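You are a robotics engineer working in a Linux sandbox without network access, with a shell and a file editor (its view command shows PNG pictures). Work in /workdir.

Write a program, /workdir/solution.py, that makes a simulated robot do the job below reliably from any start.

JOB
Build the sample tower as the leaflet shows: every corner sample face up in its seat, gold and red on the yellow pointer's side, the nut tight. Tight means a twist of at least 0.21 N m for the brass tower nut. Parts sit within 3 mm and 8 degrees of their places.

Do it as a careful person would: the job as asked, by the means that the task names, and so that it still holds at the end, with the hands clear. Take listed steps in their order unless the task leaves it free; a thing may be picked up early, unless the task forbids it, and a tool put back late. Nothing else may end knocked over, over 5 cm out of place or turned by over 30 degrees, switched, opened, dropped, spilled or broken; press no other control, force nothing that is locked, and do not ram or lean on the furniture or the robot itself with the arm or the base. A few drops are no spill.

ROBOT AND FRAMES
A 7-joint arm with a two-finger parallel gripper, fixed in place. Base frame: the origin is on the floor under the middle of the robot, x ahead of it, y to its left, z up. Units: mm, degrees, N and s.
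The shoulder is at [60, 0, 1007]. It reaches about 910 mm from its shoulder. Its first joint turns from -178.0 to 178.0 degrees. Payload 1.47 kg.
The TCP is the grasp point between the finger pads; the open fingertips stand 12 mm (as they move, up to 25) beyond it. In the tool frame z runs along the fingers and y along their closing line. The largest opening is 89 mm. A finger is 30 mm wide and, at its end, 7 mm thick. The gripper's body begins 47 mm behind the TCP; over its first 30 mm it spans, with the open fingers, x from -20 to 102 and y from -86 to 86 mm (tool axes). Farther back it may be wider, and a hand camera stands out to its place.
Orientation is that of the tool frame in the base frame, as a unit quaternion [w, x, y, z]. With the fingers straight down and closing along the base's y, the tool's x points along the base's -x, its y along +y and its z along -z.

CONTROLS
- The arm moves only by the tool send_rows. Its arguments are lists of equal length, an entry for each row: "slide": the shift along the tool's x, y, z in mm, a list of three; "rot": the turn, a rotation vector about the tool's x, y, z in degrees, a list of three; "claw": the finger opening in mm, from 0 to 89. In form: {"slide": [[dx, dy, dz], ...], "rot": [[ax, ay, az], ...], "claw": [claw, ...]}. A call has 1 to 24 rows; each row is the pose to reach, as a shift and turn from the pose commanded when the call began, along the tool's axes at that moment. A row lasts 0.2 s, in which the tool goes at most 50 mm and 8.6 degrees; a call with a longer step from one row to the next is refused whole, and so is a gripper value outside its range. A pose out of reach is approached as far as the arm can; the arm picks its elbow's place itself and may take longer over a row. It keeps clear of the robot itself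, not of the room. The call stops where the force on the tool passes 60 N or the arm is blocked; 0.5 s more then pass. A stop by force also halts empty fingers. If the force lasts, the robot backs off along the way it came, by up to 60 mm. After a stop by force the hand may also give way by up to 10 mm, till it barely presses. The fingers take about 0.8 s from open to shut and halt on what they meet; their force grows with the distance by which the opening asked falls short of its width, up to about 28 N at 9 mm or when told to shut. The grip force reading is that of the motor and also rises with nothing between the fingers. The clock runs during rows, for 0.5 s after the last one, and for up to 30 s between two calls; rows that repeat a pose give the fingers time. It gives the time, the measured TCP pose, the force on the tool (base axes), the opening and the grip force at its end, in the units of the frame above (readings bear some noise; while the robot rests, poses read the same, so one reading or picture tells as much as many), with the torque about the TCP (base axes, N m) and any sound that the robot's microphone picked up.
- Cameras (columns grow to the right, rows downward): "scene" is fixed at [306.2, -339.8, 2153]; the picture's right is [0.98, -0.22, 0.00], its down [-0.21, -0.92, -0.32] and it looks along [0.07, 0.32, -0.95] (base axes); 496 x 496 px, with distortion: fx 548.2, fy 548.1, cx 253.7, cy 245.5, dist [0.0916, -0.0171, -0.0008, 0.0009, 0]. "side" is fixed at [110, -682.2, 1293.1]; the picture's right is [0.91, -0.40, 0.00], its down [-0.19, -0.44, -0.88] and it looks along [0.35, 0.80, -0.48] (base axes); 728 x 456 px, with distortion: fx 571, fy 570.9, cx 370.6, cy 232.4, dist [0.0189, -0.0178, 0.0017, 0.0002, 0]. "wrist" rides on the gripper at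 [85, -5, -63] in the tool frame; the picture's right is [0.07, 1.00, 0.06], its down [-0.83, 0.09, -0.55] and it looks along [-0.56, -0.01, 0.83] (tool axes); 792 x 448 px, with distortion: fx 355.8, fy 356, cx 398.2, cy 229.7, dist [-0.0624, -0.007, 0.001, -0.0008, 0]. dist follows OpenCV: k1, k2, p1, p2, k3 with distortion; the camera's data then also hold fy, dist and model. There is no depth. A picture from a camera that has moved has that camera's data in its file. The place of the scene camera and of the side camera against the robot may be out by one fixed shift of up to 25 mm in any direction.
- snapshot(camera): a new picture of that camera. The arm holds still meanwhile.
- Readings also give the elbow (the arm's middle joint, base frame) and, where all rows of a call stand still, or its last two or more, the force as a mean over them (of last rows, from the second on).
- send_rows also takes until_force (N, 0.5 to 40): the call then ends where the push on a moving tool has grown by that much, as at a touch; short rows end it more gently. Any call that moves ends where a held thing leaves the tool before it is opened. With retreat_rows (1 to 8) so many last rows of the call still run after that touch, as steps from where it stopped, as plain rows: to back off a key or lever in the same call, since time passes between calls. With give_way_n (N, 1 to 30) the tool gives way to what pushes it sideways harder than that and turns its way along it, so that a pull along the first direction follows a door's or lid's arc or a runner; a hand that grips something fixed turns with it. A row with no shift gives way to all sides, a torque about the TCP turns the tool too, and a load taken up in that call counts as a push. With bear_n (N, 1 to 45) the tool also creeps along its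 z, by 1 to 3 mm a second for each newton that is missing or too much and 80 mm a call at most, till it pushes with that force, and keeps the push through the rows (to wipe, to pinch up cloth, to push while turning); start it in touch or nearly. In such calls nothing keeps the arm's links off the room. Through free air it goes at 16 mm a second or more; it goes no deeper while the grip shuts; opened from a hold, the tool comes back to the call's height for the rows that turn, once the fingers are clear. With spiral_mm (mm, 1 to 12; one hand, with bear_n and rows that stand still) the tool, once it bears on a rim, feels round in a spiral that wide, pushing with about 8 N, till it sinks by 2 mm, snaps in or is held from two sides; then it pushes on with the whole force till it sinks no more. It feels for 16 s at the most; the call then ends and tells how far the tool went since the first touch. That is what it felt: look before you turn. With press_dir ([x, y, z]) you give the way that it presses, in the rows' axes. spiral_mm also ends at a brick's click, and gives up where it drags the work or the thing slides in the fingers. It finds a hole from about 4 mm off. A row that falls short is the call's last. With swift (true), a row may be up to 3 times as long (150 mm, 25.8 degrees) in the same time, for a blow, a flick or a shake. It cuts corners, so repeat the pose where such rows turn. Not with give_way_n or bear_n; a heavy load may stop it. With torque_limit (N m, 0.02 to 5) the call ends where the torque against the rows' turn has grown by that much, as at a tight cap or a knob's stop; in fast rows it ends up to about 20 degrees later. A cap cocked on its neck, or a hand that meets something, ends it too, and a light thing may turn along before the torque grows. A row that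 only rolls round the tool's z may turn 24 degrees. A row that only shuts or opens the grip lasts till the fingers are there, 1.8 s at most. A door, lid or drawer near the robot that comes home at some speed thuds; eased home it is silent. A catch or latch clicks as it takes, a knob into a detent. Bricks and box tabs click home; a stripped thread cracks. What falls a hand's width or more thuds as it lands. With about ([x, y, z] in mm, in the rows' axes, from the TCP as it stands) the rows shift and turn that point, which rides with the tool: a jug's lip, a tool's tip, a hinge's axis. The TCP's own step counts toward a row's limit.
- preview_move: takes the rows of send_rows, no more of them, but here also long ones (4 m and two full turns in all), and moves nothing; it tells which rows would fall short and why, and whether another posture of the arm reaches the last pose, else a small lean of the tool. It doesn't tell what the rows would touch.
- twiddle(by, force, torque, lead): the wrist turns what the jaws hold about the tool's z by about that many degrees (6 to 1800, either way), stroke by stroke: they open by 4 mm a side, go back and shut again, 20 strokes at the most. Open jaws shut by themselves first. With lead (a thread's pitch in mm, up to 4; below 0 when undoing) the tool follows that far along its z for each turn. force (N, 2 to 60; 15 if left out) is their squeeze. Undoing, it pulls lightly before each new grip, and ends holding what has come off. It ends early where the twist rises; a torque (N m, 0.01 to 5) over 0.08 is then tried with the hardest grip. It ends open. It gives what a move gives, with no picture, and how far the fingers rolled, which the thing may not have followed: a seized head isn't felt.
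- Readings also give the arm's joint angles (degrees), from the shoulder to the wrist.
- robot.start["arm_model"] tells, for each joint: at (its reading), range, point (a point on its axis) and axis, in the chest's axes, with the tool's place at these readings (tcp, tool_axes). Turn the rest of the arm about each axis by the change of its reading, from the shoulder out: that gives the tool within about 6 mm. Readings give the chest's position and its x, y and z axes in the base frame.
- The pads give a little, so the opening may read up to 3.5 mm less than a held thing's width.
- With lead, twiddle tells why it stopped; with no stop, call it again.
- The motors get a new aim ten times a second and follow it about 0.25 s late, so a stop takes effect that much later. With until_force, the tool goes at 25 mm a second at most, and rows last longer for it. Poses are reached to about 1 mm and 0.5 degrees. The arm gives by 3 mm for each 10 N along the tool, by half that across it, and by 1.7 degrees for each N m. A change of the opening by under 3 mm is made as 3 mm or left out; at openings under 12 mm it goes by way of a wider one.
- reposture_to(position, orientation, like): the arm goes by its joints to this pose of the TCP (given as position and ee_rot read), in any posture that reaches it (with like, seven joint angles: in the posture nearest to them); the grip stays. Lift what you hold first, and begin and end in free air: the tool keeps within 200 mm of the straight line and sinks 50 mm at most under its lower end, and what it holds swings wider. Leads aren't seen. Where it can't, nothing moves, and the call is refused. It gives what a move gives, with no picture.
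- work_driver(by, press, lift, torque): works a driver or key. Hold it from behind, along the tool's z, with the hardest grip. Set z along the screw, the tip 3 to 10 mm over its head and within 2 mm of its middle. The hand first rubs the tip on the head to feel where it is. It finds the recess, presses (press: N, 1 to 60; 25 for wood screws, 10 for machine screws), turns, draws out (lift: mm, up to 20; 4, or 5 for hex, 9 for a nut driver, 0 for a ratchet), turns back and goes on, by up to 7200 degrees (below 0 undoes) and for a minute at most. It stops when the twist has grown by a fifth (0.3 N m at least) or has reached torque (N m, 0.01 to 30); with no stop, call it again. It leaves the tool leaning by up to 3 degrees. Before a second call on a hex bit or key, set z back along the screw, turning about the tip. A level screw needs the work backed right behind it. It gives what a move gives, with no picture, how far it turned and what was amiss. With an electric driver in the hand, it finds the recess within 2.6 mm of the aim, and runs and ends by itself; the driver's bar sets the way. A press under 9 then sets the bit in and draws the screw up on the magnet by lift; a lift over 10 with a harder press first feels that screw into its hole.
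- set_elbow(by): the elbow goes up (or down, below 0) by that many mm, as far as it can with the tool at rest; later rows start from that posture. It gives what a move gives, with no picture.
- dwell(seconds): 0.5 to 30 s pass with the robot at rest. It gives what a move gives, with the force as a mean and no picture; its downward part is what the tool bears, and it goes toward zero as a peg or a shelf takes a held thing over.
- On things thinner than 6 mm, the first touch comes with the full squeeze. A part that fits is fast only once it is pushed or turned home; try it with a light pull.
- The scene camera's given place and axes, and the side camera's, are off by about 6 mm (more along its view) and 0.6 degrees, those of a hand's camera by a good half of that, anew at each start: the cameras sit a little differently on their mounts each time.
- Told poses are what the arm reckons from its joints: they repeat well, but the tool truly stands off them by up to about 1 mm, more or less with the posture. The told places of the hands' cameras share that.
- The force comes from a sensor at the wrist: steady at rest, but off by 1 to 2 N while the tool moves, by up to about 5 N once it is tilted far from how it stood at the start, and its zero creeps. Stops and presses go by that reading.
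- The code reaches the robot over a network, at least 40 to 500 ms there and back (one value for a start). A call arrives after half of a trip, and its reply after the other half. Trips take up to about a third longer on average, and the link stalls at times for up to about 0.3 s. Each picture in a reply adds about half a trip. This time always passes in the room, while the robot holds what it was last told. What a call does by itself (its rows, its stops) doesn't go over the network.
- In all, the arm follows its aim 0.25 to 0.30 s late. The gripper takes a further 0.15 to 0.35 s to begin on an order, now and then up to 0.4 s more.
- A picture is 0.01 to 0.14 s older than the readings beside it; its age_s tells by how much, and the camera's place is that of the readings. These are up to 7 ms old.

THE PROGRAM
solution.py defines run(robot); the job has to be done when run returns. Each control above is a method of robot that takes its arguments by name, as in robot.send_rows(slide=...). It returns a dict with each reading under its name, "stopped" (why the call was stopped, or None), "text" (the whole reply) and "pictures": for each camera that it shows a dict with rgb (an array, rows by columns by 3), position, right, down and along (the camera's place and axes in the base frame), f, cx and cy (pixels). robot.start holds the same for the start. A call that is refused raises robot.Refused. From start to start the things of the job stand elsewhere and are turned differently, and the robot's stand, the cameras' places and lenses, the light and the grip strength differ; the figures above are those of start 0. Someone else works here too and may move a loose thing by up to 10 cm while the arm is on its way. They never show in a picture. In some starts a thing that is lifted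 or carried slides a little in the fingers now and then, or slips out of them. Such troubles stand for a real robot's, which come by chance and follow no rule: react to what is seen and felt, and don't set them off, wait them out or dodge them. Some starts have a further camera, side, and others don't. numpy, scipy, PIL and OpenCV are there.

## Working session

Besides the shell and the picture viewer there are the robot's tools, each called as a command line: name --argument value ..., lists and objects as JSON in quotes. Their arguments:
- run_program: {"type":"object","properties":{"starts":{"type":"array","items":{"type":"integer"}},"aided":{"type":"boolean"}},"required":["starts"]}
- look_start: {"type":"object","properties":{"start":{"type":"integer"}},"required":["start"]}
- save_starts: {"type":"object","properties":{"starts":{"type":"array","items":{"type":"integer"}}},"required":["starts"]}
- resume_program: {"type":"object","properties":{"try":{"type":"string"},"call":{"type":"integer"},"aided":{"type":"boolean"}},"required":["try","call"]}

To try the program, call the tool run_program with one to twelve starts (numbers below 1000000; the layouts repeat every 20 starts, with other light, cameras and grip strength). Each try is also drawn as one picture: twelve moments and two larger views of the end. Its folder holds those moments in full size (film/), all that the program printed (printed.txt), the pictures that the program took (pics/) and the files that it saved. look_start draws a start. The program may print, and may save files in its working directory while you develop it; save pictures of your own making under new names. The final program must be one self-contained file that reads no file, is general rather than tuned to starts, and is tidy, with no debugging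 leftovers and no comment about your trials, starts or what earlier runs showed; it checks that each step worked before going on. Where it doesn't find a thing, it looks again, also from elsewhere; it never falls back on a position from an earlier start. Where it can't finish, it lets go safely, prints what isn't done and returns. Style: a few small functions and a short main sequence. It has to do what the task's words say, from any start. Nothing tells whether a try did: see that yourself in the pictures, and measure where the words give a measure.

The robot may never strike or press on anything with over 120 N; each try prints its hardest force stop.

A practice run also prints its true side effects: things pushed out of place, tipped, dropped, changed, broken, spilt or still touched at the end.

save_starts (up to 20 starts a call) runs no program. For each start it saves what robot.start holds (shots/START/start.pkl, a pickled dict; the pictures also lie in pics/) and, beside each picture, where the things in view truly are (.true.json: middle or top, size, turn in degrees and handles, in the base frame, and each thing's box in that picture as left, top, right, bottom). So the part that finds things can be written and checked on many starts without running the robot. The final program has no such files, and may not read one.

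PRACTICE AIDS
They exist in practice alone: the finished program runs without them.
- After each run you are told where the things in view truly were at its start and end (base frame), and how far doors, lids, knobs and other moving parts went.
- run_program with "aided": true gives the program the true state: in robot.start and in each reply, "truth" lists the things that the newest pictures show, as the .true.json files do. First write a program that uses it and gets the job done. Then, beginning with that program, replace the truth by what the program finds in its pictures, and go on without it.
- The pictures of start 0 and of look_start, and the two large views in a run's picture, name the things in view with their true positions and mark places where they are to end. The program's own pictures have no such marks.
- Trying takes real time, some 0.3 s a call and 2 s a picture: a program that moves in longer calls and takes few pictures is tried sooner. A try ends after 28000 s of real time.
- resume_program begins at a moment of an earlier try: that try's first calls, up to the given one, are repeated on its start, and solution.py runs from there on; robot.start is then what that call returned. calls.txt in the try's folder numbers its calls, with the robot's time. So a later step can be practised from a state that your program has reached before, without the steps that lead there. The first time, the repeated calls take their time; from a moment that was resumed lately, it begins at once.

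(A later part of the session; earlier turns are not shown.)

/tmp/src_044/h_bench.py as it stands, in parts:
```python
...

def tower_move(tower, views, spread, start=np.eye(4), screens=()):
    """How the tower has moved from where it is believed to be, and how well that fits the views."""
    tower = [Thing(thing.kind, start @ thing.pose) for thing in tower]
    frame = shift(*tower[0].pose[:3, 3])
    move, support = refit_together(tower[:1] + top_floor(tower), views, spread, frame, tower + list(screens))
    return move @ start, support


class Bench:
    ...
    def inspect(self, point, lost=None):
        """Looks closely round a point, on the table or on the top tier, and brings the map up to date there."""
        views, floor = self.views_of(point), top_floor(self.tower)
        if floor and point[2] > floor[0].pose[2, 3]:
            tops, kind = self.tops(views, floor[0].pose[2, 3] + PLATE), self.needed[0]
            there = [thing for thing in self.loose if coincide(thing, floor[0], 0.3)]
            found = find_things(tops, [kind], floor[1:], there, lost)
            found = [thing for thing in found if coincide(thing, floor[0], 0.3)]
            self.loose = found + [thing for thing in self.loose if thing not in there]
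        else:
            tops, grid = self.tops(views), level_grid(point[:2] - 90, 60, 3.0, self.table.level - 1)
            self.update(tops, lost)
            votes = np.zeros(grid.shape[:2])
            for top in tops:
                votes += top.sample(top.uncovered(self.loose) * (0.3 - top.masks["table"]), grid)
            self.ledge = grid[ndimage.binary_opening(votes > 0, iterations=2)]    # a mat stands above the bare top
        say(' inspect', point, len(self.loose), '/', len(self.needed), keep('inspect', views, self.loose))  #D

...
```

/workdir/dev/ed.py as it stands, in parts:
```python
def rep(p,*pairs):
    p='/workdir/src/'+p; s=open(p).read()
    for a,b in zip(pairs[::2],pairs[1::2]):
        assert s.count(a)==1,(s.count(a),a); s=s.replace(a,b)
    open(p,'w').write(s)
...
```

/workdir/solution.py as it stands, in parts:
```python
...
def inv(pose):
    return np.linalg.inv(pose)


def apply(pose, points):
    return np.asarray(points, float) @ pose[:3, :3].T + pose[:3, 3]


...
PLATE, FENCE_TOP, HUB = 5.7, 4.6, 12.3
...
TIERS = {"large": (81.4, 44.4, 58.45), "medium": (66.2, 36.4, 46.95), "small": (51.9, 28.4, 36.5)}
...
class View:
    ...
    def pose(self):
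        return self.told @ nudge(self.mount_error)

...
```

run_program --starts '[800,801,803,804,805,808,812,813,815,816,817,818]'

```text
start 800: the program ran to its end; ended at 1394 s after 615 calls; force stops 0; side effects: none; picture: runs/044_start800/film.png
truly, at the start (base frame, mm): tower foot middle [438.0, 200.0, 839.0], turned -83.0 degrees; black sleeve middle [199.0, 603.0, 764.0], turned -172.0 degrees; large tier middle [432.0, 577.0, 764.0], turned -173.0 degrees; large gold corner sample middle [446.0, 13.0, 761.0], turned -21.0 degrees; large red corner sample middle [589.0, 95.0, 761.0], turned -135.0 degrees; large blue corner sample middle [362.0, -15.0, 761.0], turned -25.0 degrees; large white corner sample middle [525.0, 53.0, 761.0], turned -31.0 degrees; black sleeve middle [179.0, 507.0, 764.0], turned 48.0 degrees; medium tier middle [276.0, 345.0, 764.0], turned -160.0 degrees; medium gold corner sample middle [632.0, -72.0, 761.0], turned -80.0 degrees; medium red corner sample middle [406.0, -124.0, 761.0], turned -28.0 degrees; medium blue corner sample middle [535.0, -75.0, 761.0], turned 174.0 degrees; medium white corner sample middle [473.0, -84.0, 761.0], turned -27.0 degrees; black sleeve middle [247.0, 457.0, 764.0], turned -169.0 degrees; small tier middle [449.0, 380.0, 764.0], turned 8.0 degrees; small gold corner sample middle [562.0, -212.0, 760.0], turned -103.0 degrees
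truly, at the end (base frame, mm): tower foot middle [438.0, 200.0, 839.0], turned -83.0 degrees; black sleeve middle [452.0, 202.0, 864.0], turned 135.0 degrees; large tier middle [452.0, 201.0, 795.0], turned -173.0 degrees; large gold corner sample middle [403.0, 240.0, 798.0], turned -83.0 degrees; large red corner sample middle [414.0, 152.0, 798.0], turned 7.0 degrees; large blue corner sample middle [501.0, 163.0, 798.0], turned 97.0 degrees; large white corner sample middle [490.0, 250.0, 798.0], turned -173.0 degrees; black sleeve middle [452.0, 201.0, 818.0], turned -3.0 degrees; medium tier middle [452.0, 202.0, 841.0], turned -173.0 degrees; medium gold corner sample middle [412.0, 232.0, 843.0], turned -82.0 degrees; medium red corner sample middle [422.0, 162.0, 843.0], turned 7.0 degrees; medium blue corner sample middle [491.0, 172.0, 843.0], turned 97.0 degrees; medium white corner sample middle [483.0, 241.0, 843.0], turned -173.0 degrees; black sleeve middle [452.0, 202.0, 772.0], turned 153.0 degrees; small tier middle [452.0, 201.0, 887.0], turned 7.0 degrees; small gold corner sample middle [421.0, 225.0, 888.0], turned -83.0 degrees
! 552.00 medium tier : the medium tier is no longer where it was [283. 348. 827.] 38.40 @255
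! not there medium tier [276.3 345.1 763.5] @268
The tower is built and the nut is tight.
wall 1257 cpu 80

start 801: the program ran to its end; ended at 1378 s after 656 calls; force stops 0; side effects: none; picture: runs/044_start801/film.png
truly, at the start (base frame, mm): tower foot middle [418.0, 158.0, 838.0], turned -63.0 degrees; black sleeve middle [198.0, 588.0, 759.0], turned -118.0 degrees; large tier middle [434.0, 528.0, 759.0], turned 85.0 degrees; large gold corner sample middle [388.0, -37.0, 757.0], turned 152.0 degrees; large red corner sample middle [581.0, 34.0, 757.0], turned 1.0 degrees; large blue corner sample middle [487.0, 17.0, 757.0], turned -56.0 degrees; large white corner sample middle [303.0, -8.0, 757.0], turned 146.0 degrees; black sleeve middle [208.0, 524.0, 759.0], turned 36.0 degrees; medium tier middle [267.0, 357.0, 759.0], turned 98.0 degrees; medium gold corner sample middle [357.0, -131.0, 756.0], turned -39.0 degrees; medium red corner sample middle [557.0, -78.0, 756.0], turned 8.0 degrees; medium blue corner sample middle [501.0, -139.0, 756.0], turned -51.0 degrees; medium white corner sample middle [427.0, -123.0, 756.0], turned -39.0 degrees; black sleeve middle [205.0, 466.0, 759.0], turned 122.0 degrees; small tier middle [434.0, 353.0, 759.0], turned 155.0 degrees; small gold corner sample middle [451.0, -202.0, 756.0], turned -71.0 degrees
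truly, at the end (base frame, mm): tower foot middle [417.0, 158.0, 838.0], turned -63.0 degrees; black sleeve middle [430.0, 164.0, 769.0], turned -168.0 degrees; large tier middle [431.0, 165.0, 793.0], turned 26.0 degrees; large gold corner sample middle [369.0, 186.0, 796.0], turned -64.0 degrees; large red corner sample middle [410.0, 104.0, 796.0], turned 26.0 degrees; large blue corner sample middle [491.0, 143.0, 796.0], turned 115.0 degrees; large white corner sample middle [452.0, 225.0, 796.0], turned -154.0 degrees; black sleeve middle [431.0, 164.0, 864.0], turned -14.0 degrees; medium tier middle [430.0, 165.0, 840.0], turned 26.0 degrees; medium gold corner sample middle [381.0, 181.0, 843.0], turned -63.0 degrees; medium red corner sample middle [413.0, 116.0, 843.0], turned 25.0 degrees; medium blue corner sample middle [479.0, 148.0, 843.0], turned 116.0 degrees; medium white corner sample middle [448.0, 213.0, 843.0], turned -154.0 degrees; black sleeve middle [431.0, 164.0, 816.0], turned 75.0 degrees; small tier middle [430.0, 165.0, 888.0], turned 117.0 degrees; small gold corner sample middle [392.0, 178.0, 890.0], turned -63.0 degrees
! not there large white sample [ 603.2 -449.   761.8] @119
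! overview for large white sample @124
The tower is built and the nut is tight.
wall 1303 cpu 97

start 803: the program ran to its end; ended at 2118 s after 864 calls; force stops 0; side effects: none; picture: runs/044_start803/film.png
truly, at the start (base frame, mm): tower foot middle [522.0, 67.0, 838.0], turned 65.0 degrees; black sleeve middle [530.0, 496.0, 765.0], turned 94.0 degrees; large tier middle [707.0, 397.0, 765.0], turned -43.0 degrees; large gold corner sample middle [456.0, -112.0, 762.0], turned -54.0 degrees; large red corner sample middle [640.0, -169.0, 760.0], turned 28.0 degrees; large blue corner sample middle [526.0, -124.0, 762.0], turned -53.0 degrees; large white corner sample middle [348.0, -85.0, 762.0], turned 109.0 degrees; black sleeve middle [468.0, 431.0, 765.0], turned 177.0 degrees; medium tier middle [471.0, 270.0, 765.0], turned 169.0 degrees; medium gold corner sample middle [341.0, -229.0, 762.0], turned -40.0 degrees; medium red corner sample middle [470.0, -267.0, 762.0], turned 129.0 degrees; medium blue corner sample middle [428.0, -236.0, 762.0], turned -55.0 degrees; medium white corner sample middle [552.0, -306.0, 762.0], turned -131.0 degrees; black sleeve middle [434.0, 391.0, 765.0], turned -81.0 degrees; small tier middle [609.0, 252.0, 765.0], turned 78.0 degrees; small gold corner sample middle [259.0, -331.0, 758.0], turned 80.0 degrees
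truly, at the end (base frame, mm): tower foot middle [521.0, 66.0, 838.0], turned 65.0 degrees; black sleeve middle [509.0, 71.0, 818.0], turned 52.0 degrees; large tier middle [509.0, 72.0, 795.0], turned -27.0 degrees; large gold corner sample middle [528.0, 13.0, 798.0], turned 64.0 degrees; large red corner sample middle [567.0, 91.0, 798.0], turned 154.0 degrees; large blue corner sample middle [491.0, 130.0, 798.0], turned -116.0 degrees; large white corner sample middle [451.0, 53.0, 798.0], turned -26.0 degrees; black sleeve middle [510.0, 72.0, 773.0], turned -167.0 degrees; medium tier middle [509.0, 72.0, 840.0], turned 153.0 degrees; medium gold corner sample middle [525.0, 25.0, 842.0], turned 63.0 degrees; medium red corner sample middle [555.0, 87.0, 842.0], turned 153.0 degrees; medium blue corner sample middle [493.0, 119.0, 842.0], turned -117.0 degrees; medium white corner sample middle [462.0, 57.0, 842.0], turned -27.0 degrees; black sleeve middle [509.0, 71.0, 863.0], turned -122.0 degrees; small tier middle [509.0, 72.0, 885.0], turned -28.0 degrees; small gold corner sample middle [520.0, 36.0, 887.0], turned 62.0 degrees
! 147.40 sleeve : the sleeve slipped out [516.  70. 917.] 9.20 @61
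! 414.10 large gold sample : the arm did not get where it should (stopped in row 13: the held thing [468. -70. 982.] 0.00 @183
! regrasp large gold sample 180.00 90.00 [ 539.9 -168.2  787.7] [ 0.  0. 38.] @202
! not there large gold sample [ 533.9 -173.7  788.4] @219
! not there large gold sample [528.2   9.9 800.3] @225
! not there large gold sample [ 534.  -174.1  787.6] @235
! not there large gold sample [529.6   9.  801.7] @242
! overview for large gold sample @247
The tower is built and the nut is tight.
wall 1814 cpu 194

start 804: the program ran to its end; ended at 1687 s after 751 calls; force stops 0; side effects: none; picture: runs/044_start804/film.png
truly, at the start (base frame, mm): tower foot middle [563.0, 198.0, 841.0], turned -75.0 degrees; black sleeve middle [322.0, 646.0, 760.0], turned -177.0 degrees; large tier middle [498.0, 596.0, 768.0], turned -108.0 degrees; large gold corner sample middle [545.0, 19.0, 767.0], turned -57.0 degrees; large red corner sample middle [739.0, 38.0, 766.0], turned 10.0 degrees; large blue corner sample middle [445.0, 1.0, 767.0], turned 133.0 degrees; large white corner sample middle [634.0, 14.0, 767.0], turned -51.0 degrees; black sleeve middle [350.0, 532.0, 768.0], turned -65.0 degrees; medium tier middle [387.0, 328.0, 768.0], turned -26.0 degrees; medium gold corner sample middle [688.0, -108.0, 766.0], turned 161.0 degrees; medium red corner sample middle [455.0, -95.0, 766.0], turned -158.0 degrees; medium blue corner sample middle [547.0, -99.0, 766.0], turned -54.0 degrees; medium white corner sample middle [615.0, -71.0, 766.0], turned -7.0 degrees; black sleeve middle [500.0, 413.0, 768.0], turned 122.0 degrees; small tier middle [590.0, 395.0, 768.0], turned -160.0 degrees; small gold corner sample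 middle [478.0, -177.0, 766.0], turned -39.0 degrees
truly, at the end (base frame, mm): tower foot middle [555.0, 198.0, 841.0], turned -73.0 degrees; black sleeve middle [569.0, 202.0, 865.0], turned -123.0 degrees; large tier middle [568.0, 201.0, 798.0], turned -165.0 degrees; large gold corner sample middle [516.0, 231.0, 801.0], turned -75.0 degrees; large red corner sample middle [539.0, 149.0, 801.0], turned 16.0 degrees; large blue corner sample middle [621.0, 171.0, 801.0], turned 105.0 degrees; large white corner sample middle [598.0, 253.0, 801.0], turned -164.0 degrees; black sleeve middle [568.0, 202.0, 821.0], turned -110.0 degrees; medium tier middle [568.0, 201.0, 843.0], turned -74.0 degrees; medium gold corner sample middle [526.0, 224.0, 845.0], turned -73.0 degrees; medium red corner sample middle [546.0, 159.0, 845.0], turned 16.0 degrees; medium blue corner sample middle [611.0, 178.0, 845.0], turned 106.0 degrees; medium white corner sample middle [591.0, 243.0, 845.0], turned -164.0 degrees; black sleeve middle [567.0, 202.0, 776.0], turned 62.0 degrees; small tier middle [568.0, 202.0, 887.0], turned -164.0 degrees; small gold corner sample middle [535.0, 219.0, 889.0], turned -74.0 degrees
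! 635.10 medium red sample : the arm did not get where it should (stopped in row 7: the held thing  [470. -54. 823.] 36.90 @313
! second look medium gold sample @374
! regrasp sleeve 90.00 90.00 [354.7 402.2 768.9] [ 0.  0. 38.] @391
! 826.50 sleeve : the arm did not get where it should (stopped in row 24: the held thing [ 514.  277. 1003.] 0.00 @412
! not there sleeve [722.3 333.8 768.6] @433
! overview for sleeve @433
! not there sleeve [237.2 540.8 768.7] @461
! regrasp sleeve 90.00 90.00 [426.7 330.2 768.9] [ 0.  0. 38.] @479
The tower is built and the nut is tight.
wall 1567 cpu 108

start 805: the program ran to its end; ended at 1529 s after 662 calls; force stops 0; side effects: none; picture: runs/044_start805/film.png
truly, at the start (base frame, mm): tower foot middle [582.0, 289.0, 838.0], turned -64.0 degrees; black sleeve middle [325.0, 696.0, 755.0], turned -38.0 degrees; large tier middle [583.0, 658.0, 763.0], turned 101.0 degrees; large gold corner sample middle [515.0, 98.0, 761.0], turned -37.0 degrees; large red corner sample middle [714.0, 102.0, 757.0], turned -73.0 degrees; large blue corner sample middle [556.0, 80.0, 761.0], turned 142.0 degrees; large white corner sample middle [435.0, 61.0, 761.0], turned -147.0 degrees; black sleeve middle [331.0, 610.0, 763.0], turned -135.0 degrees; medium tier middle [435.0, 443.0, 763.0], turned -65.0 degrees; medium gold corner sample middle [446.0, -62.0, 760.0], turned 131.0 degrees; medium red corner sample middle [605.0, 1.0, 760.0], turned -27.0 degrees; medium blue corner sample middle [520.0, -35.0, 760.0], turned 132.0 degrees; medium white corner sample middle [688.0, -14.0, 760.0], turned -63.0 degrees; black sleeve middle [380.0, 540.0, 763.0], turned 152.0 degrees; small tier middle [656.0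, 492.0, 763.0], turned 16.0 degrees; small gold corner sample middle [542.0, -137.0, 760.0], turned -162.0 degrees
truly, at the end (base frame, mm): tower foot middle [582.0, 289.0, 838.0], turned -64.0 degrees; black sleeve middle [594.0, 296.0, 862.0], turned -74.0 degrees; large tier middle [595.0, 295.0, 794.0], turned 26.0 degrees; large gold corner sample middle [537.0, 315.0, 797.0], turned -65.0 degrees; large red corner sample middle [575.0, 238.0, 797.0], turned 26.0 degrees; large blue corner sample middle [653.0, 275.0, 797.0], turned 116.0 degrees; large white corner sample middle [615.0, 353.0, 797.0], turned -153.0 degrees; black sleeve middle [594.0, 296.0, 817.0], turned -171.0 degrees; medium tier middle [594.0, 296.0, 840.0], turned -64.0 degrees; medium gold corner sample middle [548.0, 312.0, 842.0], turned -64.0 degrees; medium red corner sample middle [579.0, 249.0, 842.0], turned 27.0 degrees; medium blue corner sample middle [641.0, 280.0, 842.0], turned 116.0 degrees; medium white corner sample middle [611.0, 342.0, 842.0], turned -154.0 degrees; black sleeve middle [595.0, 295.0, 772.0], turned 72.0 degrees; small tier middle [595.0, 295.0, 885.0], turned -64.0 degrees; small gold corner sample middle [559.0, 308.0, 887.0], turned -64.0 degrees
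! regrasp large tier 0.00 0.00 [581.9 617.8 752.2] [ 0.  0. 38.] @86
! 610.20 medium white sample : the arm did not get where it should (stopped in row 11: the held thing [674. 121. 856.] 0.00 @292
! 710.00 medium blue sample : the arm did not get where it should (stopped in row 8: the held thing  [619. 105. 937.] 20.50 @342
! 1072.90 small blue sample : the small blue sample is no longer where it was [ 460. -160.  816.] 55.90 @515
The tower is built and the nut is tight.
wall 1392 cpu 92

start 808: the program ran to its end; ended at 1425 s after 577 calls; force stops 0; side effects: none; picture: runs/044_start808/film.png
truly, at the start (base frame, mm): tower foot middle [588.0, 164.0, 833.0], turned -119.0 degrees; black sleeve middle [491.0, 570.0, 755.0], turned 87.0 degrees; large tier middle [691.0, 507.0, 755.0], turned 89.0 degrees; large gold corner sample middle [425.0, -7.0, 753.0], turned 126.0 degrees; large red corner sample middle [736.0, -19.0, 750.0], turned 11.0 degrees; large blue corner sample middle [616.0, -32.0, 753.0], turned 163.0 degrees; large white corner sample middle [538.0, -33.0, 753.0], turned -37.0 degrees; black sleeve middle [511.0, 449.0, 755.0], turned -64.0 degrees; medium tier middle [521.0, 353.0, 755.0], turned 0.0 degrees; medium gold corner sample middle [645.0, -206.0, 752.0], turned -138.0 degrees; medium red corner sample middle [487.0, -128.0, 752.0], turned 128.0 degrees; medium blue corner sample middle [582.0, -134.0, 752.0], turned -12.0 degrees; medium white corner sample middle [421.0, -131.0, 752.0], turned 96.0 degrees; black sleeve middle [510.0, 518.0, 755.0], turned -5.0 degrees; small tier middle [713.0, 341.0, 755.0], turned 95.0 degrees; small gold corner sample middle [382.0, -246.0, 752.0], turned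 72.0 degrees
truly, at the end (base frame, mm): tower foot middle [588.0, 165.0, 833.0], turned -119.0 degrees; black sleeve middle [600.0, 158.0, 764.0], turned 28.0 degrees; large tier middle [600.0, 158.0, 788.0], turned 60.0 degrees; large gold corner sample middle [584.0, 220.0, 791.0], turned -120.0 degrees; large red corner sample middle [539.0, 141.0, 791.0], turned -30.0 degrees; large blue corner sample middle [617.0, 96.0, 791.0], turned 61.0 degrees; large white corner sample middle [663.0, 175.0, 791.0], turned 150.0 degrees; black sleeve middle [601.0, 158.0, 811.0], turned -95.0 degrees; medium tier middle [601.0, 158.0, 835.0], turned -28.0 degrees; medium gold corner sample middle [585.0, 208.0, 837.0], turned -118.0 degrees; medium red corner sample middle [551.0, 143.0, 837.0], turned -28.0 degrees; medium blue corner sample middle [616.0, 109.0, 837.0], turned 62.0 degrees; medium white corner sample middle [650.0, 173.0, 837.0], turned 152.0 degrees; black sleeve middle [601.0, 157.0, 859.0], turned -33.0 degrees; small tier middle [600.0, 158.0, 882.0], turned 61.0 degrees; small gold corner sample middle [589.0, 196.0, 884.0], turned -118.0 degrees
The tower is built and the nut is tight.
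wall 1410 cpu 138

start 812: the program ran to its end; ended at 1366 s after 605 calls; force stops 0; side effects: none; picture: runs/044_start812/film.png
truly, at the start (base frame, mm): tower foot middle [530.0, 19.0, 840.0], turned -74.0 degrees; black sleeve middle [382.0, 452.0, 761.0], turned 5.0 degrees; large tier middle [614.0, 373.0, 761.0], turned 75.0 degrees; large gold corner sample middle [453.0, -148.0, 759.0], turned 98.0 degrees; large red corner sample middle [556.0, -167.0, 759.0], turned -10.0 degrees; large blue corner sample middle [333.0, -117.0, 759.0], turned 104.0 degrees; large white corner sample middle [401.0, -130.0, 759.0], turned 109.0 degrees; black sleeve middle [402.0, 427.0, 761.0], turned 112.0 degrees; medium tier middle [412.0, 235.0, 761.0], turned 89.0 degrees; medium gold corner sample middle [466.0, -256.0, 758.0], turned -52.0 degrees; medium red corner sample middle [324.0, -186.0, 758.0], turned 61.0 degrees; medium blue corner sample middle [387.0, -252.0, 758.0], turned -66.0 degrees; medium white corner sample middle [525.0, -304.0, 758.0], turned -37.0 degrees; black sleeve middle [371.0, 388.0, 761.0], turned -105.0 degrees; small tier middle [603.0, 198.0, 761.0], turned 67.0 degrees; small gold corner sample middle [493.0, -384.0, 758.0], turned -67.0 degrees
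truly, at the end (base frame, mm): tower foot middle [530.0, 21.0, 840.0], turned -75.0 degrees; black sleeve middle [545.0, 24.0, 770.0], turned -24.0 degrees; large tier middle [545.0, 25.0, 794.0], turned 105.0 degrees; large gold corner sample middle [489.0, 58.0, 797.0], turned -75.0 degrees; large red corner sample middle [513.0, -31.0, 797.0], turned 15.0 degrees; large blue corner sample middle [601.0, -8.0, 797.0], turned 105.0 degrees; large white corner sample middle [577.0, 80.0, 797.0], turned -165.0 degrees; black sleeve middle [545.0, 24.0, 865.0], turned 73.0 degrees; medium tier middle [545.0, 24.0, 842.0], turned 14.0 degrees; medium gold corner sample middle [500.0, 51.0, 844.0], turned -75.0 degrees; medium red corner sample middle [519.0, -20.0, 844.0], turned 14.0 degrees; medium blue corner sample middle [590.0, -1.0, 844.0], turned 104.0 degrees; medium white corner sample middle [571.0, 70.0, 844.0], turned -166.0 degrees; black sleeve middle [545.0, 25.0, 818.0], turned -151.0 degrees; small tier middle [544.0, 25.0, 889.0], turned 14.0 degrees; small gold corner sample middle [510.0, 45.0, 891.0], turned -76.0 degrees
! 900.50 small blue sample : the arm did not get where it should (stopped in row 11: the held thing [ 547. -156.  903.] 18.70 @452
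The tower is built and the nut is tight.
wall 1352 cpu 86

start 813: the program ran to its end; ended at 1400 s after 616 calls; force stops 0; side effects: none; picture: runs/044_start813/film.png
truly, at the start (base frame, mm): tower foot middle [465.0, 246.0, 828.0], turned -75.0 degrees; black sleeve middle [182.0, 603.0, 752.0], turned 145.0 degrees; large tier middle [455.0, 606.0, 752.0], turned 113.0 degrees; large gold corner sample middle [498.0, 107.0, 749.0], turned -52.0 degrees; large red corner sample middle [651.0, 108.0, 749.0], turned -179.0 degrees; large blue corner sample middle [576.0, 107.0, 749.0], turned -20.0 degrees; large white corner sample middle [405.0, 70.0, 749.0], turned 111.0 degrees; black sleeve middle [200.0, 553.0, 752.0], turned -4.0 degrees; medium tier middle [316.0, 393.0, 752.0], turned -151.0 degrees; medium gold corner sample middle [433.0, -72.0, 749.0], turned -90.0 degrees; medium red corner sample middle [664.0, -6.0, 749.0], turned -73.0 degrees; medium blue corner sample middle [512.0, -12.0, 749.0], turned -36.0 degrees; medium white corner sample middle [593.0, -47.0, 749.0], turned -75.0 degrees; black sleeve middle [231.0, 515.0, 752.0], turned -161.0 degrees; small tier middle [481.0, 428.0, 752.0], turned -90.0 degrees; small gold corner sample middle [381.0, -135.0, 748.0], turned -50.0 degrees
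truly, at the end (base frame, mm): tower foot middle [465.0, 246.0, 828.0], turned -75.0 degrees; black sleeve middle [479.0, 249.0, 760.0], turned 70.0 degrees; large tier middle [479.0, 250.0, 783.0], turned 104.0 degrees; large gold corner sample middle [425.0, 282.0, 786.0], turned -75.0 degrees; large red corner sample middle [446.0, 195.0, 786.0], turned 14.0 degrees; large blue corner sample middle [533.0, 218.0, 786.0], turned 104.0 degrees; large white corner sample middle [511.0, 303.0, 786.0], turned -165.0 degrees; black sleeve middle [479.0, 250.0, 853.0], turned -54.0 degrees; medium tier middle [479.0, 250.0, 830.0], turned -166.0 degrees; medium gold corner sample middle [435.0, 276.0, 832.0], turned -75.0 degrees; medium red corner sample middle [452.0, 206.0, 832.0], turned 14.0 degrees; medium blue corner sample middle [523.0, 224.0, 832.0], turned 105.0 degrees; medium white corner sample middle [505.0, 294.0, 832.0], turned -166.0 degrees; black sleeve middle [479.0, 250.0, 807.0], turned 170.0 degrees; small tier middle [479.0, 250.0, 876.0], turned -166.0 degrees; small gold corner sample middle [445.0, 271.0, 878.0], turned -76.0 degrees
! 863.10 small white sample : the small white sample was not lifted [ 662. -130.  809.] 31.90 @410
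! 924.80 small white sample : the arm did not get where it should (stopped in row 20: the held thing [635.  77. 809.] 31.90 @438
The tower is built and the nut is tight.
wall 1260 cpu 80

start 815: the program ran to its end; ended at 1457 s after 660 calls; force stops 0; side effects: none; picture: runs/044_start815/film.png
truly, at the start (base frame, mm): tower foot middle [577.0, 267.0, 842.0], turned -92.0 degrees; black sleeve middle [280.0, 639.0, 766.0], turned 142.0 degrees; large tier middle [507.0, 645.0, 766.0], turned -163.0 degrees; large gold corner sample middle [532.0, 76.0, 763.0], turned -30.0 degrees; large red corner sample middle [711.0, 110.0, 762.0], turned -130.0 degrees; large blue corner sample middle [595.0, 97.0, 763.0], turned -15.0 degrees; large white corner sample middle [466.0, 59.0, 763.0], turned -30.0 degrees; black sleeve middle [289.0, 559.0, 766.0], turned 176.0 degrees; medium tier middle [387.0, 430.0, 766.0], turned -70.0 degrees; medium gold corner sample middle [697.0, -26.0, 763.0], turned -75.0 degrees; medium red corner sample middle [563.0, -34.0, 763.0], turned -30.0 degrees; medium blue corner sample middle [620.0, 3.0, 763.0], turned -5.0 degrees; medium white corner sample middle [496.0, -47.0, 763.0], turned -9.0 degrees; black sleeve middle [293.0, 495.0, 766.0], turned -160.0 degrees; small tier middle [581.0, 463.0, 766.0], turned 121.0 degrees; small gold corner sample middle [487.0, -181.0, 762.0], turned 84.0 degrees
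truly, at the end (base frame, mm): tower foot middle [577.0, 267.0, 842.0], turned -92.0 degrees; black sleeve middle [591.0, 266.0, 821.0], turned 96.0 degrees; large tier middle [592.0, 267.0, 798.0], turned 178.0 degrees; large gold corner sample middle [549.0, 312.0, 801.0], turned -91.0 degrees; large red corner sample middle [547.0, 224.0, 801.0], turned -1.0 degrees; large blue corner sample middle [635.0, 221.0, 801.0], turned 89.0 degrees; large white corner sample middle [637.0, 310.0, 801.0], turned 178.0 degrees; black sleeve middle [591.0, 266.0, 775.0], turned 156.0 degrees; medium tier middle [592.0, 267.0, 844.0], turned -91.0 degrees; medium gold corner sample middle [557.0, 304.0, 846.0], turned -91.0 degrees; medium red corner sample middle [556.0, 232.0, 846.0], turned 0.0 degrees; medium blue corner sample middle [626.0, 231.0, 846.0], turned 89.0 degrees; medium white corner sample middle [628.0, 302.0, 846.0], turned 179.0 degrees; black sleeve middle [591.0, 267.0, 867.0], turned 168.0 degrees; small tier middle [592.0, 267.0, 890.0], turned 88.0 degrees; small gold corner sample middle [565.0, 295.0, 892.0], turned -92.0 degrees
! regrasp small tier 0.00 0.00 [390.  401.9 754.6] [ 0.  0. 38.] @388
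! 1025.10 small gold sample : the arm did not get where it should (stopped in row 8: the held thing  [594.  81. 943.] 22.30 @509
! regrasp small gold sample 180.00 180.00 [558.   41.9 769.8] [ 0.  0. 38.] @529
! regrasp small gold sample 180.00 90.00 [563.4  36.5 775.7] [ 0.  0. 38.] @545
! regrasp small gold sample 90.00 0.00 [558.   41.9 754.6] [ 0.  0. 38.] @560
The tower is built and the nut is tight.
wall 1361 cpu 85

start 816: the program ran to its end; ended at 1341 s after 632 calls; force stops 0; side effects: none; picture: runs/044_start816/film.png
truly, at the start (base frame, mm): tower foot middle [472.0, 335.0, 832.0], turned 16.0 degrees; black sleeve middle [244.0, 762.0, 759.0], turned -139.0 degrees; large tier middle [464.0, 752.0, 759.0], turned -112.0 degrees; large gold corner sample middle [529.0, 156.0, 756.0], turned 134.0 degrees; large red corner sample middle [619.0, 231.0, 756.0], turned -103.0 degrees; large blue corner sample middle [380.0, 121.0, 756.0], turned -171.0 degrees; large white corner sample middle [448.0, 137.0, 756.0], turned 129.0 degrees; black sleeve middle [244.0, 675.0, 759.0], turned -42.0 degrees; medium tier middle [307.0, 537.0, 759.0], turned -94.0 degrees; medium gold corner sample middle [435.0, 26.0, 755.0], turned 112.0 degrees; medium red corner sample middle [508.0, 50.0, 755.0], turned -8.0 degrees; medium blue corner sample middle [556.0, 58.0, 755.0], turned 178.0 degrees; medium white corner sample middle [625.0, 92.0, 755.0], turned -178.0 degrees; black sleeve middle [406.0, 518.0, 759.0], turned 92.0 degrees; small tier middle [496.0, 567.0, 759.0], turned -97.0 degrees; small gold corner sample middle [418.0, -87.0, 755.0], turned 76.0 degrees
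truly, at the end (base frame, mm): tower foot middle [472.0, 335.0, 832.0], turned 16.0 degrees; black sleeve middle [468.0, 349.0, 811.0], turned 178.0 degrees; large tier middle [468.0, 348.0, 789.0], turned -74.0 degrees; large gold corner sample middle [439.0, 294.0, 792.0], turned 16.0 degrees; large red corner sample middle [521.0, 319.0, 792.0], turned 106.0 degrees; large blue corner sample middle [497.0, 401.0, 792.0], turned -165.0 degrees; large white corner sample middle [414.0, 378.0, 792.0], turned -73.0 degrees; black sleeve middle [468.0, 348.0, 766.0], turned -85.0 degrees; medium tier middle [468.0, 348.0, 833.0], turned -164.0 degrees; medium gold corner sample middle [444.0, 305.0, 836.0], turned 16.0 degrees; medium red corner sample middle [511.0, 325.0, 836.0], turned 106.0 degrees; medium blue corner sample middle [492.0, 391.0, 836.0], turned -164.0 degrees; medium white corner sample middle [425.0, 372.0, 836.0], turned -74.0 degrees; black sleeve middle [468.0, 348.0, 856.0], turned 78.0 degrees; small tier middle [468.0, 348.0, 878.0], turned -164.0 degrees; small gold corner sample middle [450.0, 315.0, 880.0], turned 17.0 degrees
! regrasp large tier 0.00 0.00 [461.9 737.9 747.4] [ 0.  0. 38.] @92
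! 263.00 large white sample : the large white sample is no longer where it was [460. 158. 816.] 36.40 @137
The tower is built and the nut is tight.
wall 1284 cpu 75

start 817: the program ran to its end; ended at 1719 s after 779 calls; force stops 0; side effects: none; picture: runs/044_start817/film.png
truly, at the start (base frame, mm): tower foot middle [578.0, 98.0, 844.0], turned -108.0 degrees; black sleeve middle [481.0, 572.0, 757.0], turned 63.0 degrees; large tier middle [689.0, 466.0, 766.0], turned 1.0 degrees; large gold corner sample middle [517.0, -87.0, 763.0], turned -59.0 degrees; large red corner sample middle [638.0, -111.0, 763.0], turned 119.0 degrees; large blue corner sample middle [432.0, -39.0, 763.0], turned 63.0 degrees; large white corner sample middle [598.0, -97.0, 763.0], turned -63.0 degrees; black sleeve middle [493.0, 464.0, 766.0], turned 35.0 degrees; medium tier middle [509.0, 295.0, 766.0], turned 83.0 degrees; medium gold corner sample middle [481.0, -222.0, 762.0], turned -61.0 degrees; medium red corner sample middle [633.0, -245.0, 762.0], turned -136.0 degrees; medium blue corner sample middle [554.0, -216.0, 762.0], turned -108.0 degrees; medium white corner sample middle [402.0, -178.0, 762.0], turned -35.0 degrees; black sleeve middle [474.0, 396.0, 766.0], turned -132.0 degrees; small tier middle [733.0, 248.0, 766.0], turned -63.0 degrees; small gold corner sample middle [606.0, -322.0, 762.0], turned 122.0 degrees
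truly, at the end (base frame, mm): tower foot middle [579.0, 96.0, 844.0], turned -109.0 degrees; black sleeve middle [592.0, 92.0, 869.0], turned 32.0 degrees; large tier middle [592.0, 91.0, 798.0], turned -20.0 degrees; large gold corner sample middle [566.0, 149.0, 801.0], turned -110.0 degrees; large red corner sample middle [534.0, 64.0, 801.0], turned -20.0 degrees; large blue corner sample middle [619.0, 33.0, 801.0], turned 70.0 degrees; large white corner sample middle [650.0, 119.0, 801.0], turned 159.0 degrees; black sleeve middle [593.0, 90.0, 775.0], turned -14.0 degrees; medium tier middle [592.0, 91.0, 846.0], turned 69.0 degrees; medium gold corner sample middle [571.0, 139.0, 848.0], turned -111.0 degrees; medium red corner sample middle [545.0, 70.0, 848.0], turned -22.0 degrees; medium blue corner sample middle [613.0, 44.0, 848.0], turned 69.0 degrees; medium white corner sample middle [639.0, 111.0, 848.0], turned 159.0 degrees; black sleeve middle [593.0, 91.0, 822.0], turned -168.0 degrees; small tier middle [592.0, 91.0, 893.0], turned -110.0 degrees; small gold corner sample middle [576.0, 128.0, 895.0], turned -110.0 degrees
! 730.20 sleeve : the sleeve is no longer where it was [481. 565. 814.] 38.40 @380
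! not there sleeve [481.  570.6 755.4] @396
! overview for sleeve @396
! weak small white sample at [ 390.7 -257.6  753.5] tilt 0.00 0.65 @475
! overview for small white sample @475
! not there small white sample [811.  171.9 768.2] @500
! not there small white sample [826.2 264.1 771.7] @507
! not there small white sample [305.5 -37.6 774.2] @524
The tower is built and the nut is tight.
wall 1596 cpu 178

start 818: the program ran to its end; ended at 1683 s after 654 calls; force stops 0; side effects: none; picture: runs/044_start818/film.png
truly, at the start (base frame, mm): tower foot middle [448.0, 163.0, 837.0], turned 72.0 degrees; black sleeve middle [178.0, 507.0, 762.0], turned -143.0 degrees; large tier middle [412.0, 551.0, 762.0], turned 77.0 degrees; large gold corner sample middle [403.0, -9.0, 759.0], turned -43.0 degrees; large red corner sample middle [566.0, -76.0, 759.0], turned 82.0 degrees; large blue corner sample middle [298.0, -68.0, 759.0], turned 150.0 degrees; large white corner sample middle [479.0, -34.0, 759.0], turned -88.0 degrees; black sleeve middle [295.0, 441.0, 762.0], turned -143.0 degrees; medium tier middle [267.0, 322.0, 762.0], turned 100.0 degrees; medium gold corner sample middle [576.0, -192.0, 758.0], turned -102.0 degrees; medium red corner sample middle [485.0, -115.0, 758.0], turned 118.0 degrees; medium blue corner sample middle [401.0, -143.0, 758.0], turned 131.0 degrees; medium white corner sample middle [352.0, -149.0, 758.0], turned -37.0 degrees; black sleeve middle [247.0, 415.0, 762.0], turned -66.0 degrees; small tier middle [466.0, 352.0, 762.0], turned 12.0 degrees; small gold corner sample middle [413.0, -279.0, 758.0], turned 131.0 degrees
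truly, at the end (base frame, mm): tower foot middle [448.0, 165.0, 837.0], turned 70.0 degrees; black sleeve middle [435.0, 169.0, 770.0], turned 168.0 degrees; large tier middle [435.0, 170.0, 793.0], turned -20.0 degrees; large gold corner sample middle [461.0, 114.0, 795.0], turned 70.0 degrees; large red corner sample middle [492.0, 196.0, 795.0], turned 160.0 degrees; large blue corner sample middle [410.0, 226.0, 795.0], turned -110.0 degrees; large white corner sample middle [379.0, 144.0, 795.0], turned -20.0 degrees; black sleeve middle [436.0, 170.0, 815.0], turned -178.0 degrees; medium tier middle [435.0, 170.0, 838.0], turned 68.0 degrees; medium gold corner sample middle [455.0, 124.0, 841.0], turned 68.0 degrees; medium red corner sample middle [481.0, 190.0, 841.0], turned 158.0 degrees; medium blue corner sample middle [416.0, 216.0, 841.0], turned -112.0 degrees; medium white corner sample middle [389.0, 150.0, 841.0], turned -22.0 degrees; black sleeve middle [435.0, 170.0, 861.0], turned -103.0 degrees; small tier middle [435.0, 170.0, 884.0], turned -21.0 degrees; small gold corner sample middle [451.0, 134.0, 886.0], turned 69.0 degrees
! second look medium white sample @306
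! 1051.90 small white sample : the small white sample is no longer where it was [ 360. -303.  818.] 51.60 @449
! not there small white sample [ 362.8 -289.2  756.1] @465
The tower is built and the nut is tight.
wall 1483 cpu 82
```

```bash
cd /workdir; grep -h "^!\|large gold" runs/044_start803/trace.txt | cut -c1-125 | head -34; echo; grep -h "small white" runs/044_start817/trace.txt | cut -c1-110; grep -n "inspect" runs/044_start803/trace.txt | sed -n '8,16p'; grep -B1 "weak small white" runs/044_start817/trace.txt | cut -c1-100
```

```text
! 147.40 sleeve : the sleeve slipped out [516.  70. 917.] 9.20 @61
large gold sample at [ 456.4 -112.6  754.4] tilt 0.00 0.84 @176
Trouble with the large gold sample: the arm did not get where it should (stopped in row 13: the held thing left the tool; the
! 414.10 large gold sample : the arm did not get where it should (stopped in row 13: the held thing [468. -70. 982.] 0.00 @18
large gold sample at [ 434.1 -122.9  771.7] tilt 180.00 0.88 @202
! regrasp large gold sample 180.00 90.00 [ 539.9 -168.2  787.7] [ 0.  0. 38.] @202
! not there large gold sample [ 533.9 -173.7  788.4] @219
! not there large gold sample [528.2   9.9 800.3] @225
! not there large gold sample [ 534.  -174.1  787.6] @235
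! not there large gold sample [529.6   9.  801.7] @242
! overview for large gold sample @247
! not there large gold sample [ 533.2 -174.7  788. ] @276
! not there large gold sample [528.1   9.  801.2] @283
! not there large gold sample [ 533.5 -174.7  788.1] @301
! not there large gold sample [529.7   8.9 801.8] @308
! overview for large gold sample @328
! not there large gold sample [ 533.3 -174.4  789.2] @351
! not there large gold sample [528.5   9.5 800.5] @358
! not there large gold sample [ 533.7 -174.6  788.1] @387
Trouble with the large gold sample: the large gold sample was not found
! 946.80 large gold sample : the large gold sample was not found [ 535. -202.  894.] 88.80 @387
! not there large gold sample [ 557.2 -156.7  761.4] @411
large gold sample at [ 539.3 -168.1  788. ] tilt 90.00 0.92 @419
! regrasp large gold sample 90.00 0.00 [ 534.  -174.1  753.8] [ 0.  0. 38.] @419
large gold sample at [ 533.8 -173.2  753.5] tilt 0.00 0.81 @439
Trouble with the large gold sample: the arm did not get where it should (stopped in row 13: the held thing left the tool; the
! 1087.70 large gold sample : the arm did not get where it should (stopped in row 13: the held thing [ 546. -115.  817.] 51.2
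large gold sample at [ 550.4 -148.7  754.1] tilt 0.00 0.85 @465
! spiral None [  0.7  -0.1 -80. ] [-0.8  2.5  0.4] @501
! slid medium white sample [ 0.2  0.5 -3.1 -0.4 -4.6  0.2] 0.78 54.30 #175 @548
! slid medium gold sample [ 0.6 -0.1  0.2  0.1  2.7 -0.1] 0.88 54.30 #205 @622

! weak small white sample at [ 390.7 -257.6  753.5] tilt 0.00 0.65 @475
! overview for small white sample @475
! not there small white sample [811.  171.9 768.2] @500
! not there small white sample [826.2 264.1 771.7] @507
! not there small white sample [305.5 -37.6 774.2] @524
! not there small white sample [845.2 366.1 762. ] @538
! overview for small white sample @538
! not there small white sample [ 584.9 -545.6  762.1] @565
! not there small white sample [299.9 -60.5 760.6] @579
! not there small white sample [825.1 169.8 759.1] @589
! weak small white sample at [ 391.  -257.8  753.3] tilt 0.00 0.69 @598
89: inspect [ 433.7 -123.1  762.5] 15 / 15 #75 @202
97: inspect [ 533.9 -173.7  788.4] 16 / 15 #78 @219
99: inspect [528.2   9.9 800.3] 14 / 15 #80 @225
101: inspect [ 341.2 -229.3  763.2] 15 / 15 #82 @230
102: inspect [ 534.  -174.1  787.6] 16 / 15 #84 @235
104: inspect [529.6   9.  801.7] 14 / 15 #86 @242
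106: inspect [ 259.  -330.9  761.4] 14 / 15 #88 @247
108: inspect [ 533.2 -174.7  788. ] 16 / 15 #90 @276
110: inspect [528.1   9.  801.2] 14 / 15 #92 @283
 inspect [ 391.4 -257.4  761.8] 6 / 6 #159 @475
! weak small white sample at [ 390.7 -257.6  753.5] tilt 0.00 0.65 @475
--
 inspect [ 390.7 -257.6  761.3] 6 / 6 #190 @598
! weak small white sample at [ 391.  -257.8  753.3] tilt 0.00 0.69 @598
```

```bash
cd /workdir && sed -n '90,102p' runs/044_start803/trace.txt | cut -c1-130; grep -n -B7 -A6 "spiral None" runs/044_start803/trace.txt | cut -c1-130 | head -30; cat dev/t1.py | head -20; python3 dev/show.py 044_start803 77 78 79 83 044_start817 158 159
```

```text
large gold sample at [ 434.1 -122.9  771.7] tilt 180.00 0.88 @202
  plan inf None 20.19 @202
! regrasp large gold sample 180.00 90.00 [ 539.9 -168.2  787.7] [ 0.  0. 38.] @202
  pre [ 0.9  0.1 -0.3  0.2 -0.   0.3] 0.93 room 16.47 #76 @205
  down None [ 0.3  0.1  0.2 -0.3  0.3 -0.2] [-39.  34.  13. 106.  13.  76.  25.] @206
  route [ 0  0  0  0  0  0  0  0  0  0  0 15 15 15 15 15 15 15 15 15 15  0] 15.00 5 @208
  lower True [-0.7 -0.4 -0.2 -0.1 -0.2  0.1] [0.2 0.  0.4] @211
 inspect [ 533.9 -173.7  788.4] 16 / 15 #78 @219
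! not there large gold sample [ 533.9 -173.7  788.4] @219
 inspect [528.2   9.9 800.3] 14 / 15 #80 @225
! not there large gold sample [528.2   9.9 800.3] @225
 inspect [ 341.2 -229.3  763.2] 15 / 15 #82 @230
 inspect [ 534.  -174.1  787.6] 16 / 15 #84 @235
183-  pre [-0.7 -0.3  0.3 -0.  -0.  -0. ] 0.97 room 16.98 #157 @492
184-  down None [-0.7  0.1  0.1 -0.1  0.1 -0.1] [29. 63. 13. 55. 24. 70. 70.] @493
185-  route [  0  15  15  15  15  90 120 165 165 165 165 165 165] 15.00 5 @495
186-  inhand [ 0.   0.2  0.5 -0.   0.  -0. ] 0.94 24.40 #158 @498
187-  rod [ 0.3 -0.7 -0.4] 0.73 #159 @498
188-  lower False [-0.2 -0.5 -0.1 -0.4  0.2  0.2] [0.2 0.1 0. ] @499
189-  lower True [ -0.7   0.2 114.3  -0.4   0.2   0.2] [0.2 0.6 0.3] @500
190:! spiral None [  0.7  -0.1 -80. ] [-0.8  2.5  0.4] @501
191-  lower True [-0.   0.3  0.5  0.3 -0.2  0.3] [0.1 1.  0.8] @502
192-  tower [ 0.8 -0.8 -0.5  0.   0.   0.1] 0.79 0.84 #161 @510
193-  CHECK [ 0.1  0.2 -0.1  0.5 -0.7 -0.1] 0.94 0.50 #162 @510
194- inspect [470.6 270.7 764.8] 13 / 13 #164 @516
195-medium tier at [470.9 270.3 753.5] tilt 0.00 0.89 @516
196-  plan 0.19 24.29 inf @516
exec(open('/workdir/dev/show.py').read().split('if __name__')[0])
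```

View /workdir/v/a.png

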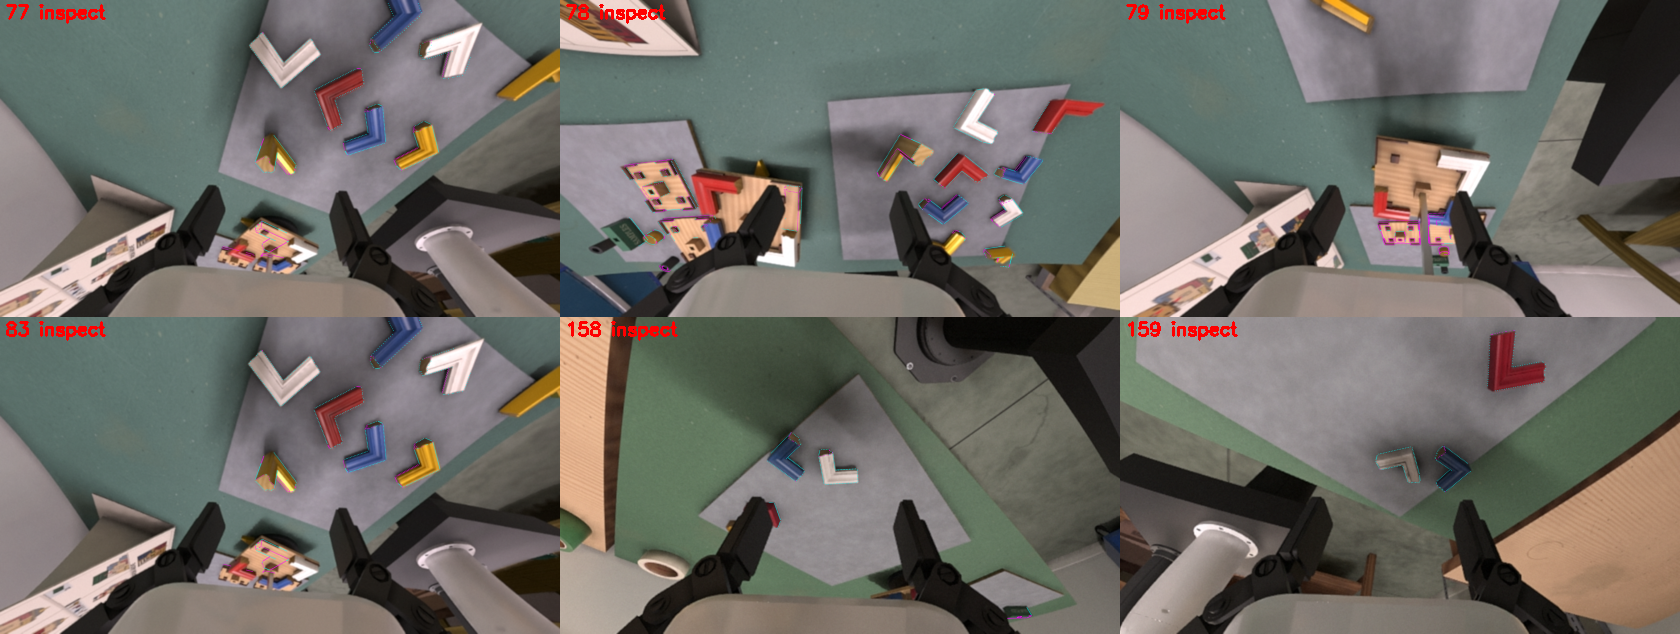

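```bash
cd /workdir && python3 - <<'E'
import sys; sys.path.insert(0,'dev')
from ed import *
rep('h_bench.py','''        if floor and point[2] > floor[0].pose[2, 3]:
''','''        if floor and upon(point, floor[0]):
''','''def tower_move(''','''def upon(point, tier):
    """Whether a point could be the middle of something that lies on this tier."""
    x, y, z = apply(inv(tier.pose), point)
    return z > PLATE + 3 and np.hypot(x, y) < TIERS["large"][0] * 1.5


def tower_move(''')
E
dev/build.sh final && python3 dev/lint.py && cp -r src /tmp/src_045; grep -n "#" solution.py | grep -v "# -----" | sed 's/^\([0-9]*\):.*# /\1 # /'; grep -n "open(\|pickle\|import \|print(\|truth" solution.py; md5sum solution.py
```

```text
undefined ['np']
1818 lines; >140: [] >120: 0
170 # height of a sleeve, and of a tier with its hub
174 # N m
176 # a tier's half side, fence length and stop corner; a sample's leg length, width and height
179 # from the corner left of the pointer
494 # too far off to tell gold from wood
524 # its back and ends are bare wood
674 # tops glare from right above
678 # gloss and shadows blur these
690 # a wide fit may catch on shadows
692 # its silhouette tells little of how it lies
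723 # kept on the map unless something fits better
839 # from the TCP back to the wrist
840 # from there across to the forearm's end
841 # from the shoulder to the forearm's end
842 # the most by which a long move may miss
1000 # a refused step is left out
1006 # the hand's leans against a part on the tower; 35 lets the rod pass the gripper
1010 # hold is the hand in the part's frame; way lists its shifts from there: one before the grip, the others after it
1049 # a sample shows best with its free leg toward the camera
1112 # these are too low to be set right down when turned
1143 # lookouts as azimuth and radius; the sides from which to look closely as the hand's heading, lean and squint
1187 # ---- moving about
1238 # ---- looking
1336 # a mat stands above the bare top
1361 # it may have been taken for another size
1596 # a tier hides the tower
1631 # the inner stop has the wider chamfer
1636 # away from the next sample
1667 # a call makes about 2.5 turns
1760 # its rounded top looks a little higher than the model's
1764 # it cannot lie below its seat
1770 # else it rides on the fence
5:import collections
6:import contextlib
7:import itertools
9:import cv2
10:import numpy as np
11:from scipy import ndimage, optimize
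12:from scipy.spatial import cKDTree
428:    def footprint(self):
1785:            print("Once more:", trouble)
1797:            print(f"Trouble with the {kind.name}: {trouble}")
1814:        print("Stopped:", trouble)
1817:    print("Not done: " + ", ".join(undone) if undone else "The tower is built and the nut is tight.")
4ccc86bb768604c3a5b3b0c6d6174e50  solution.py
```

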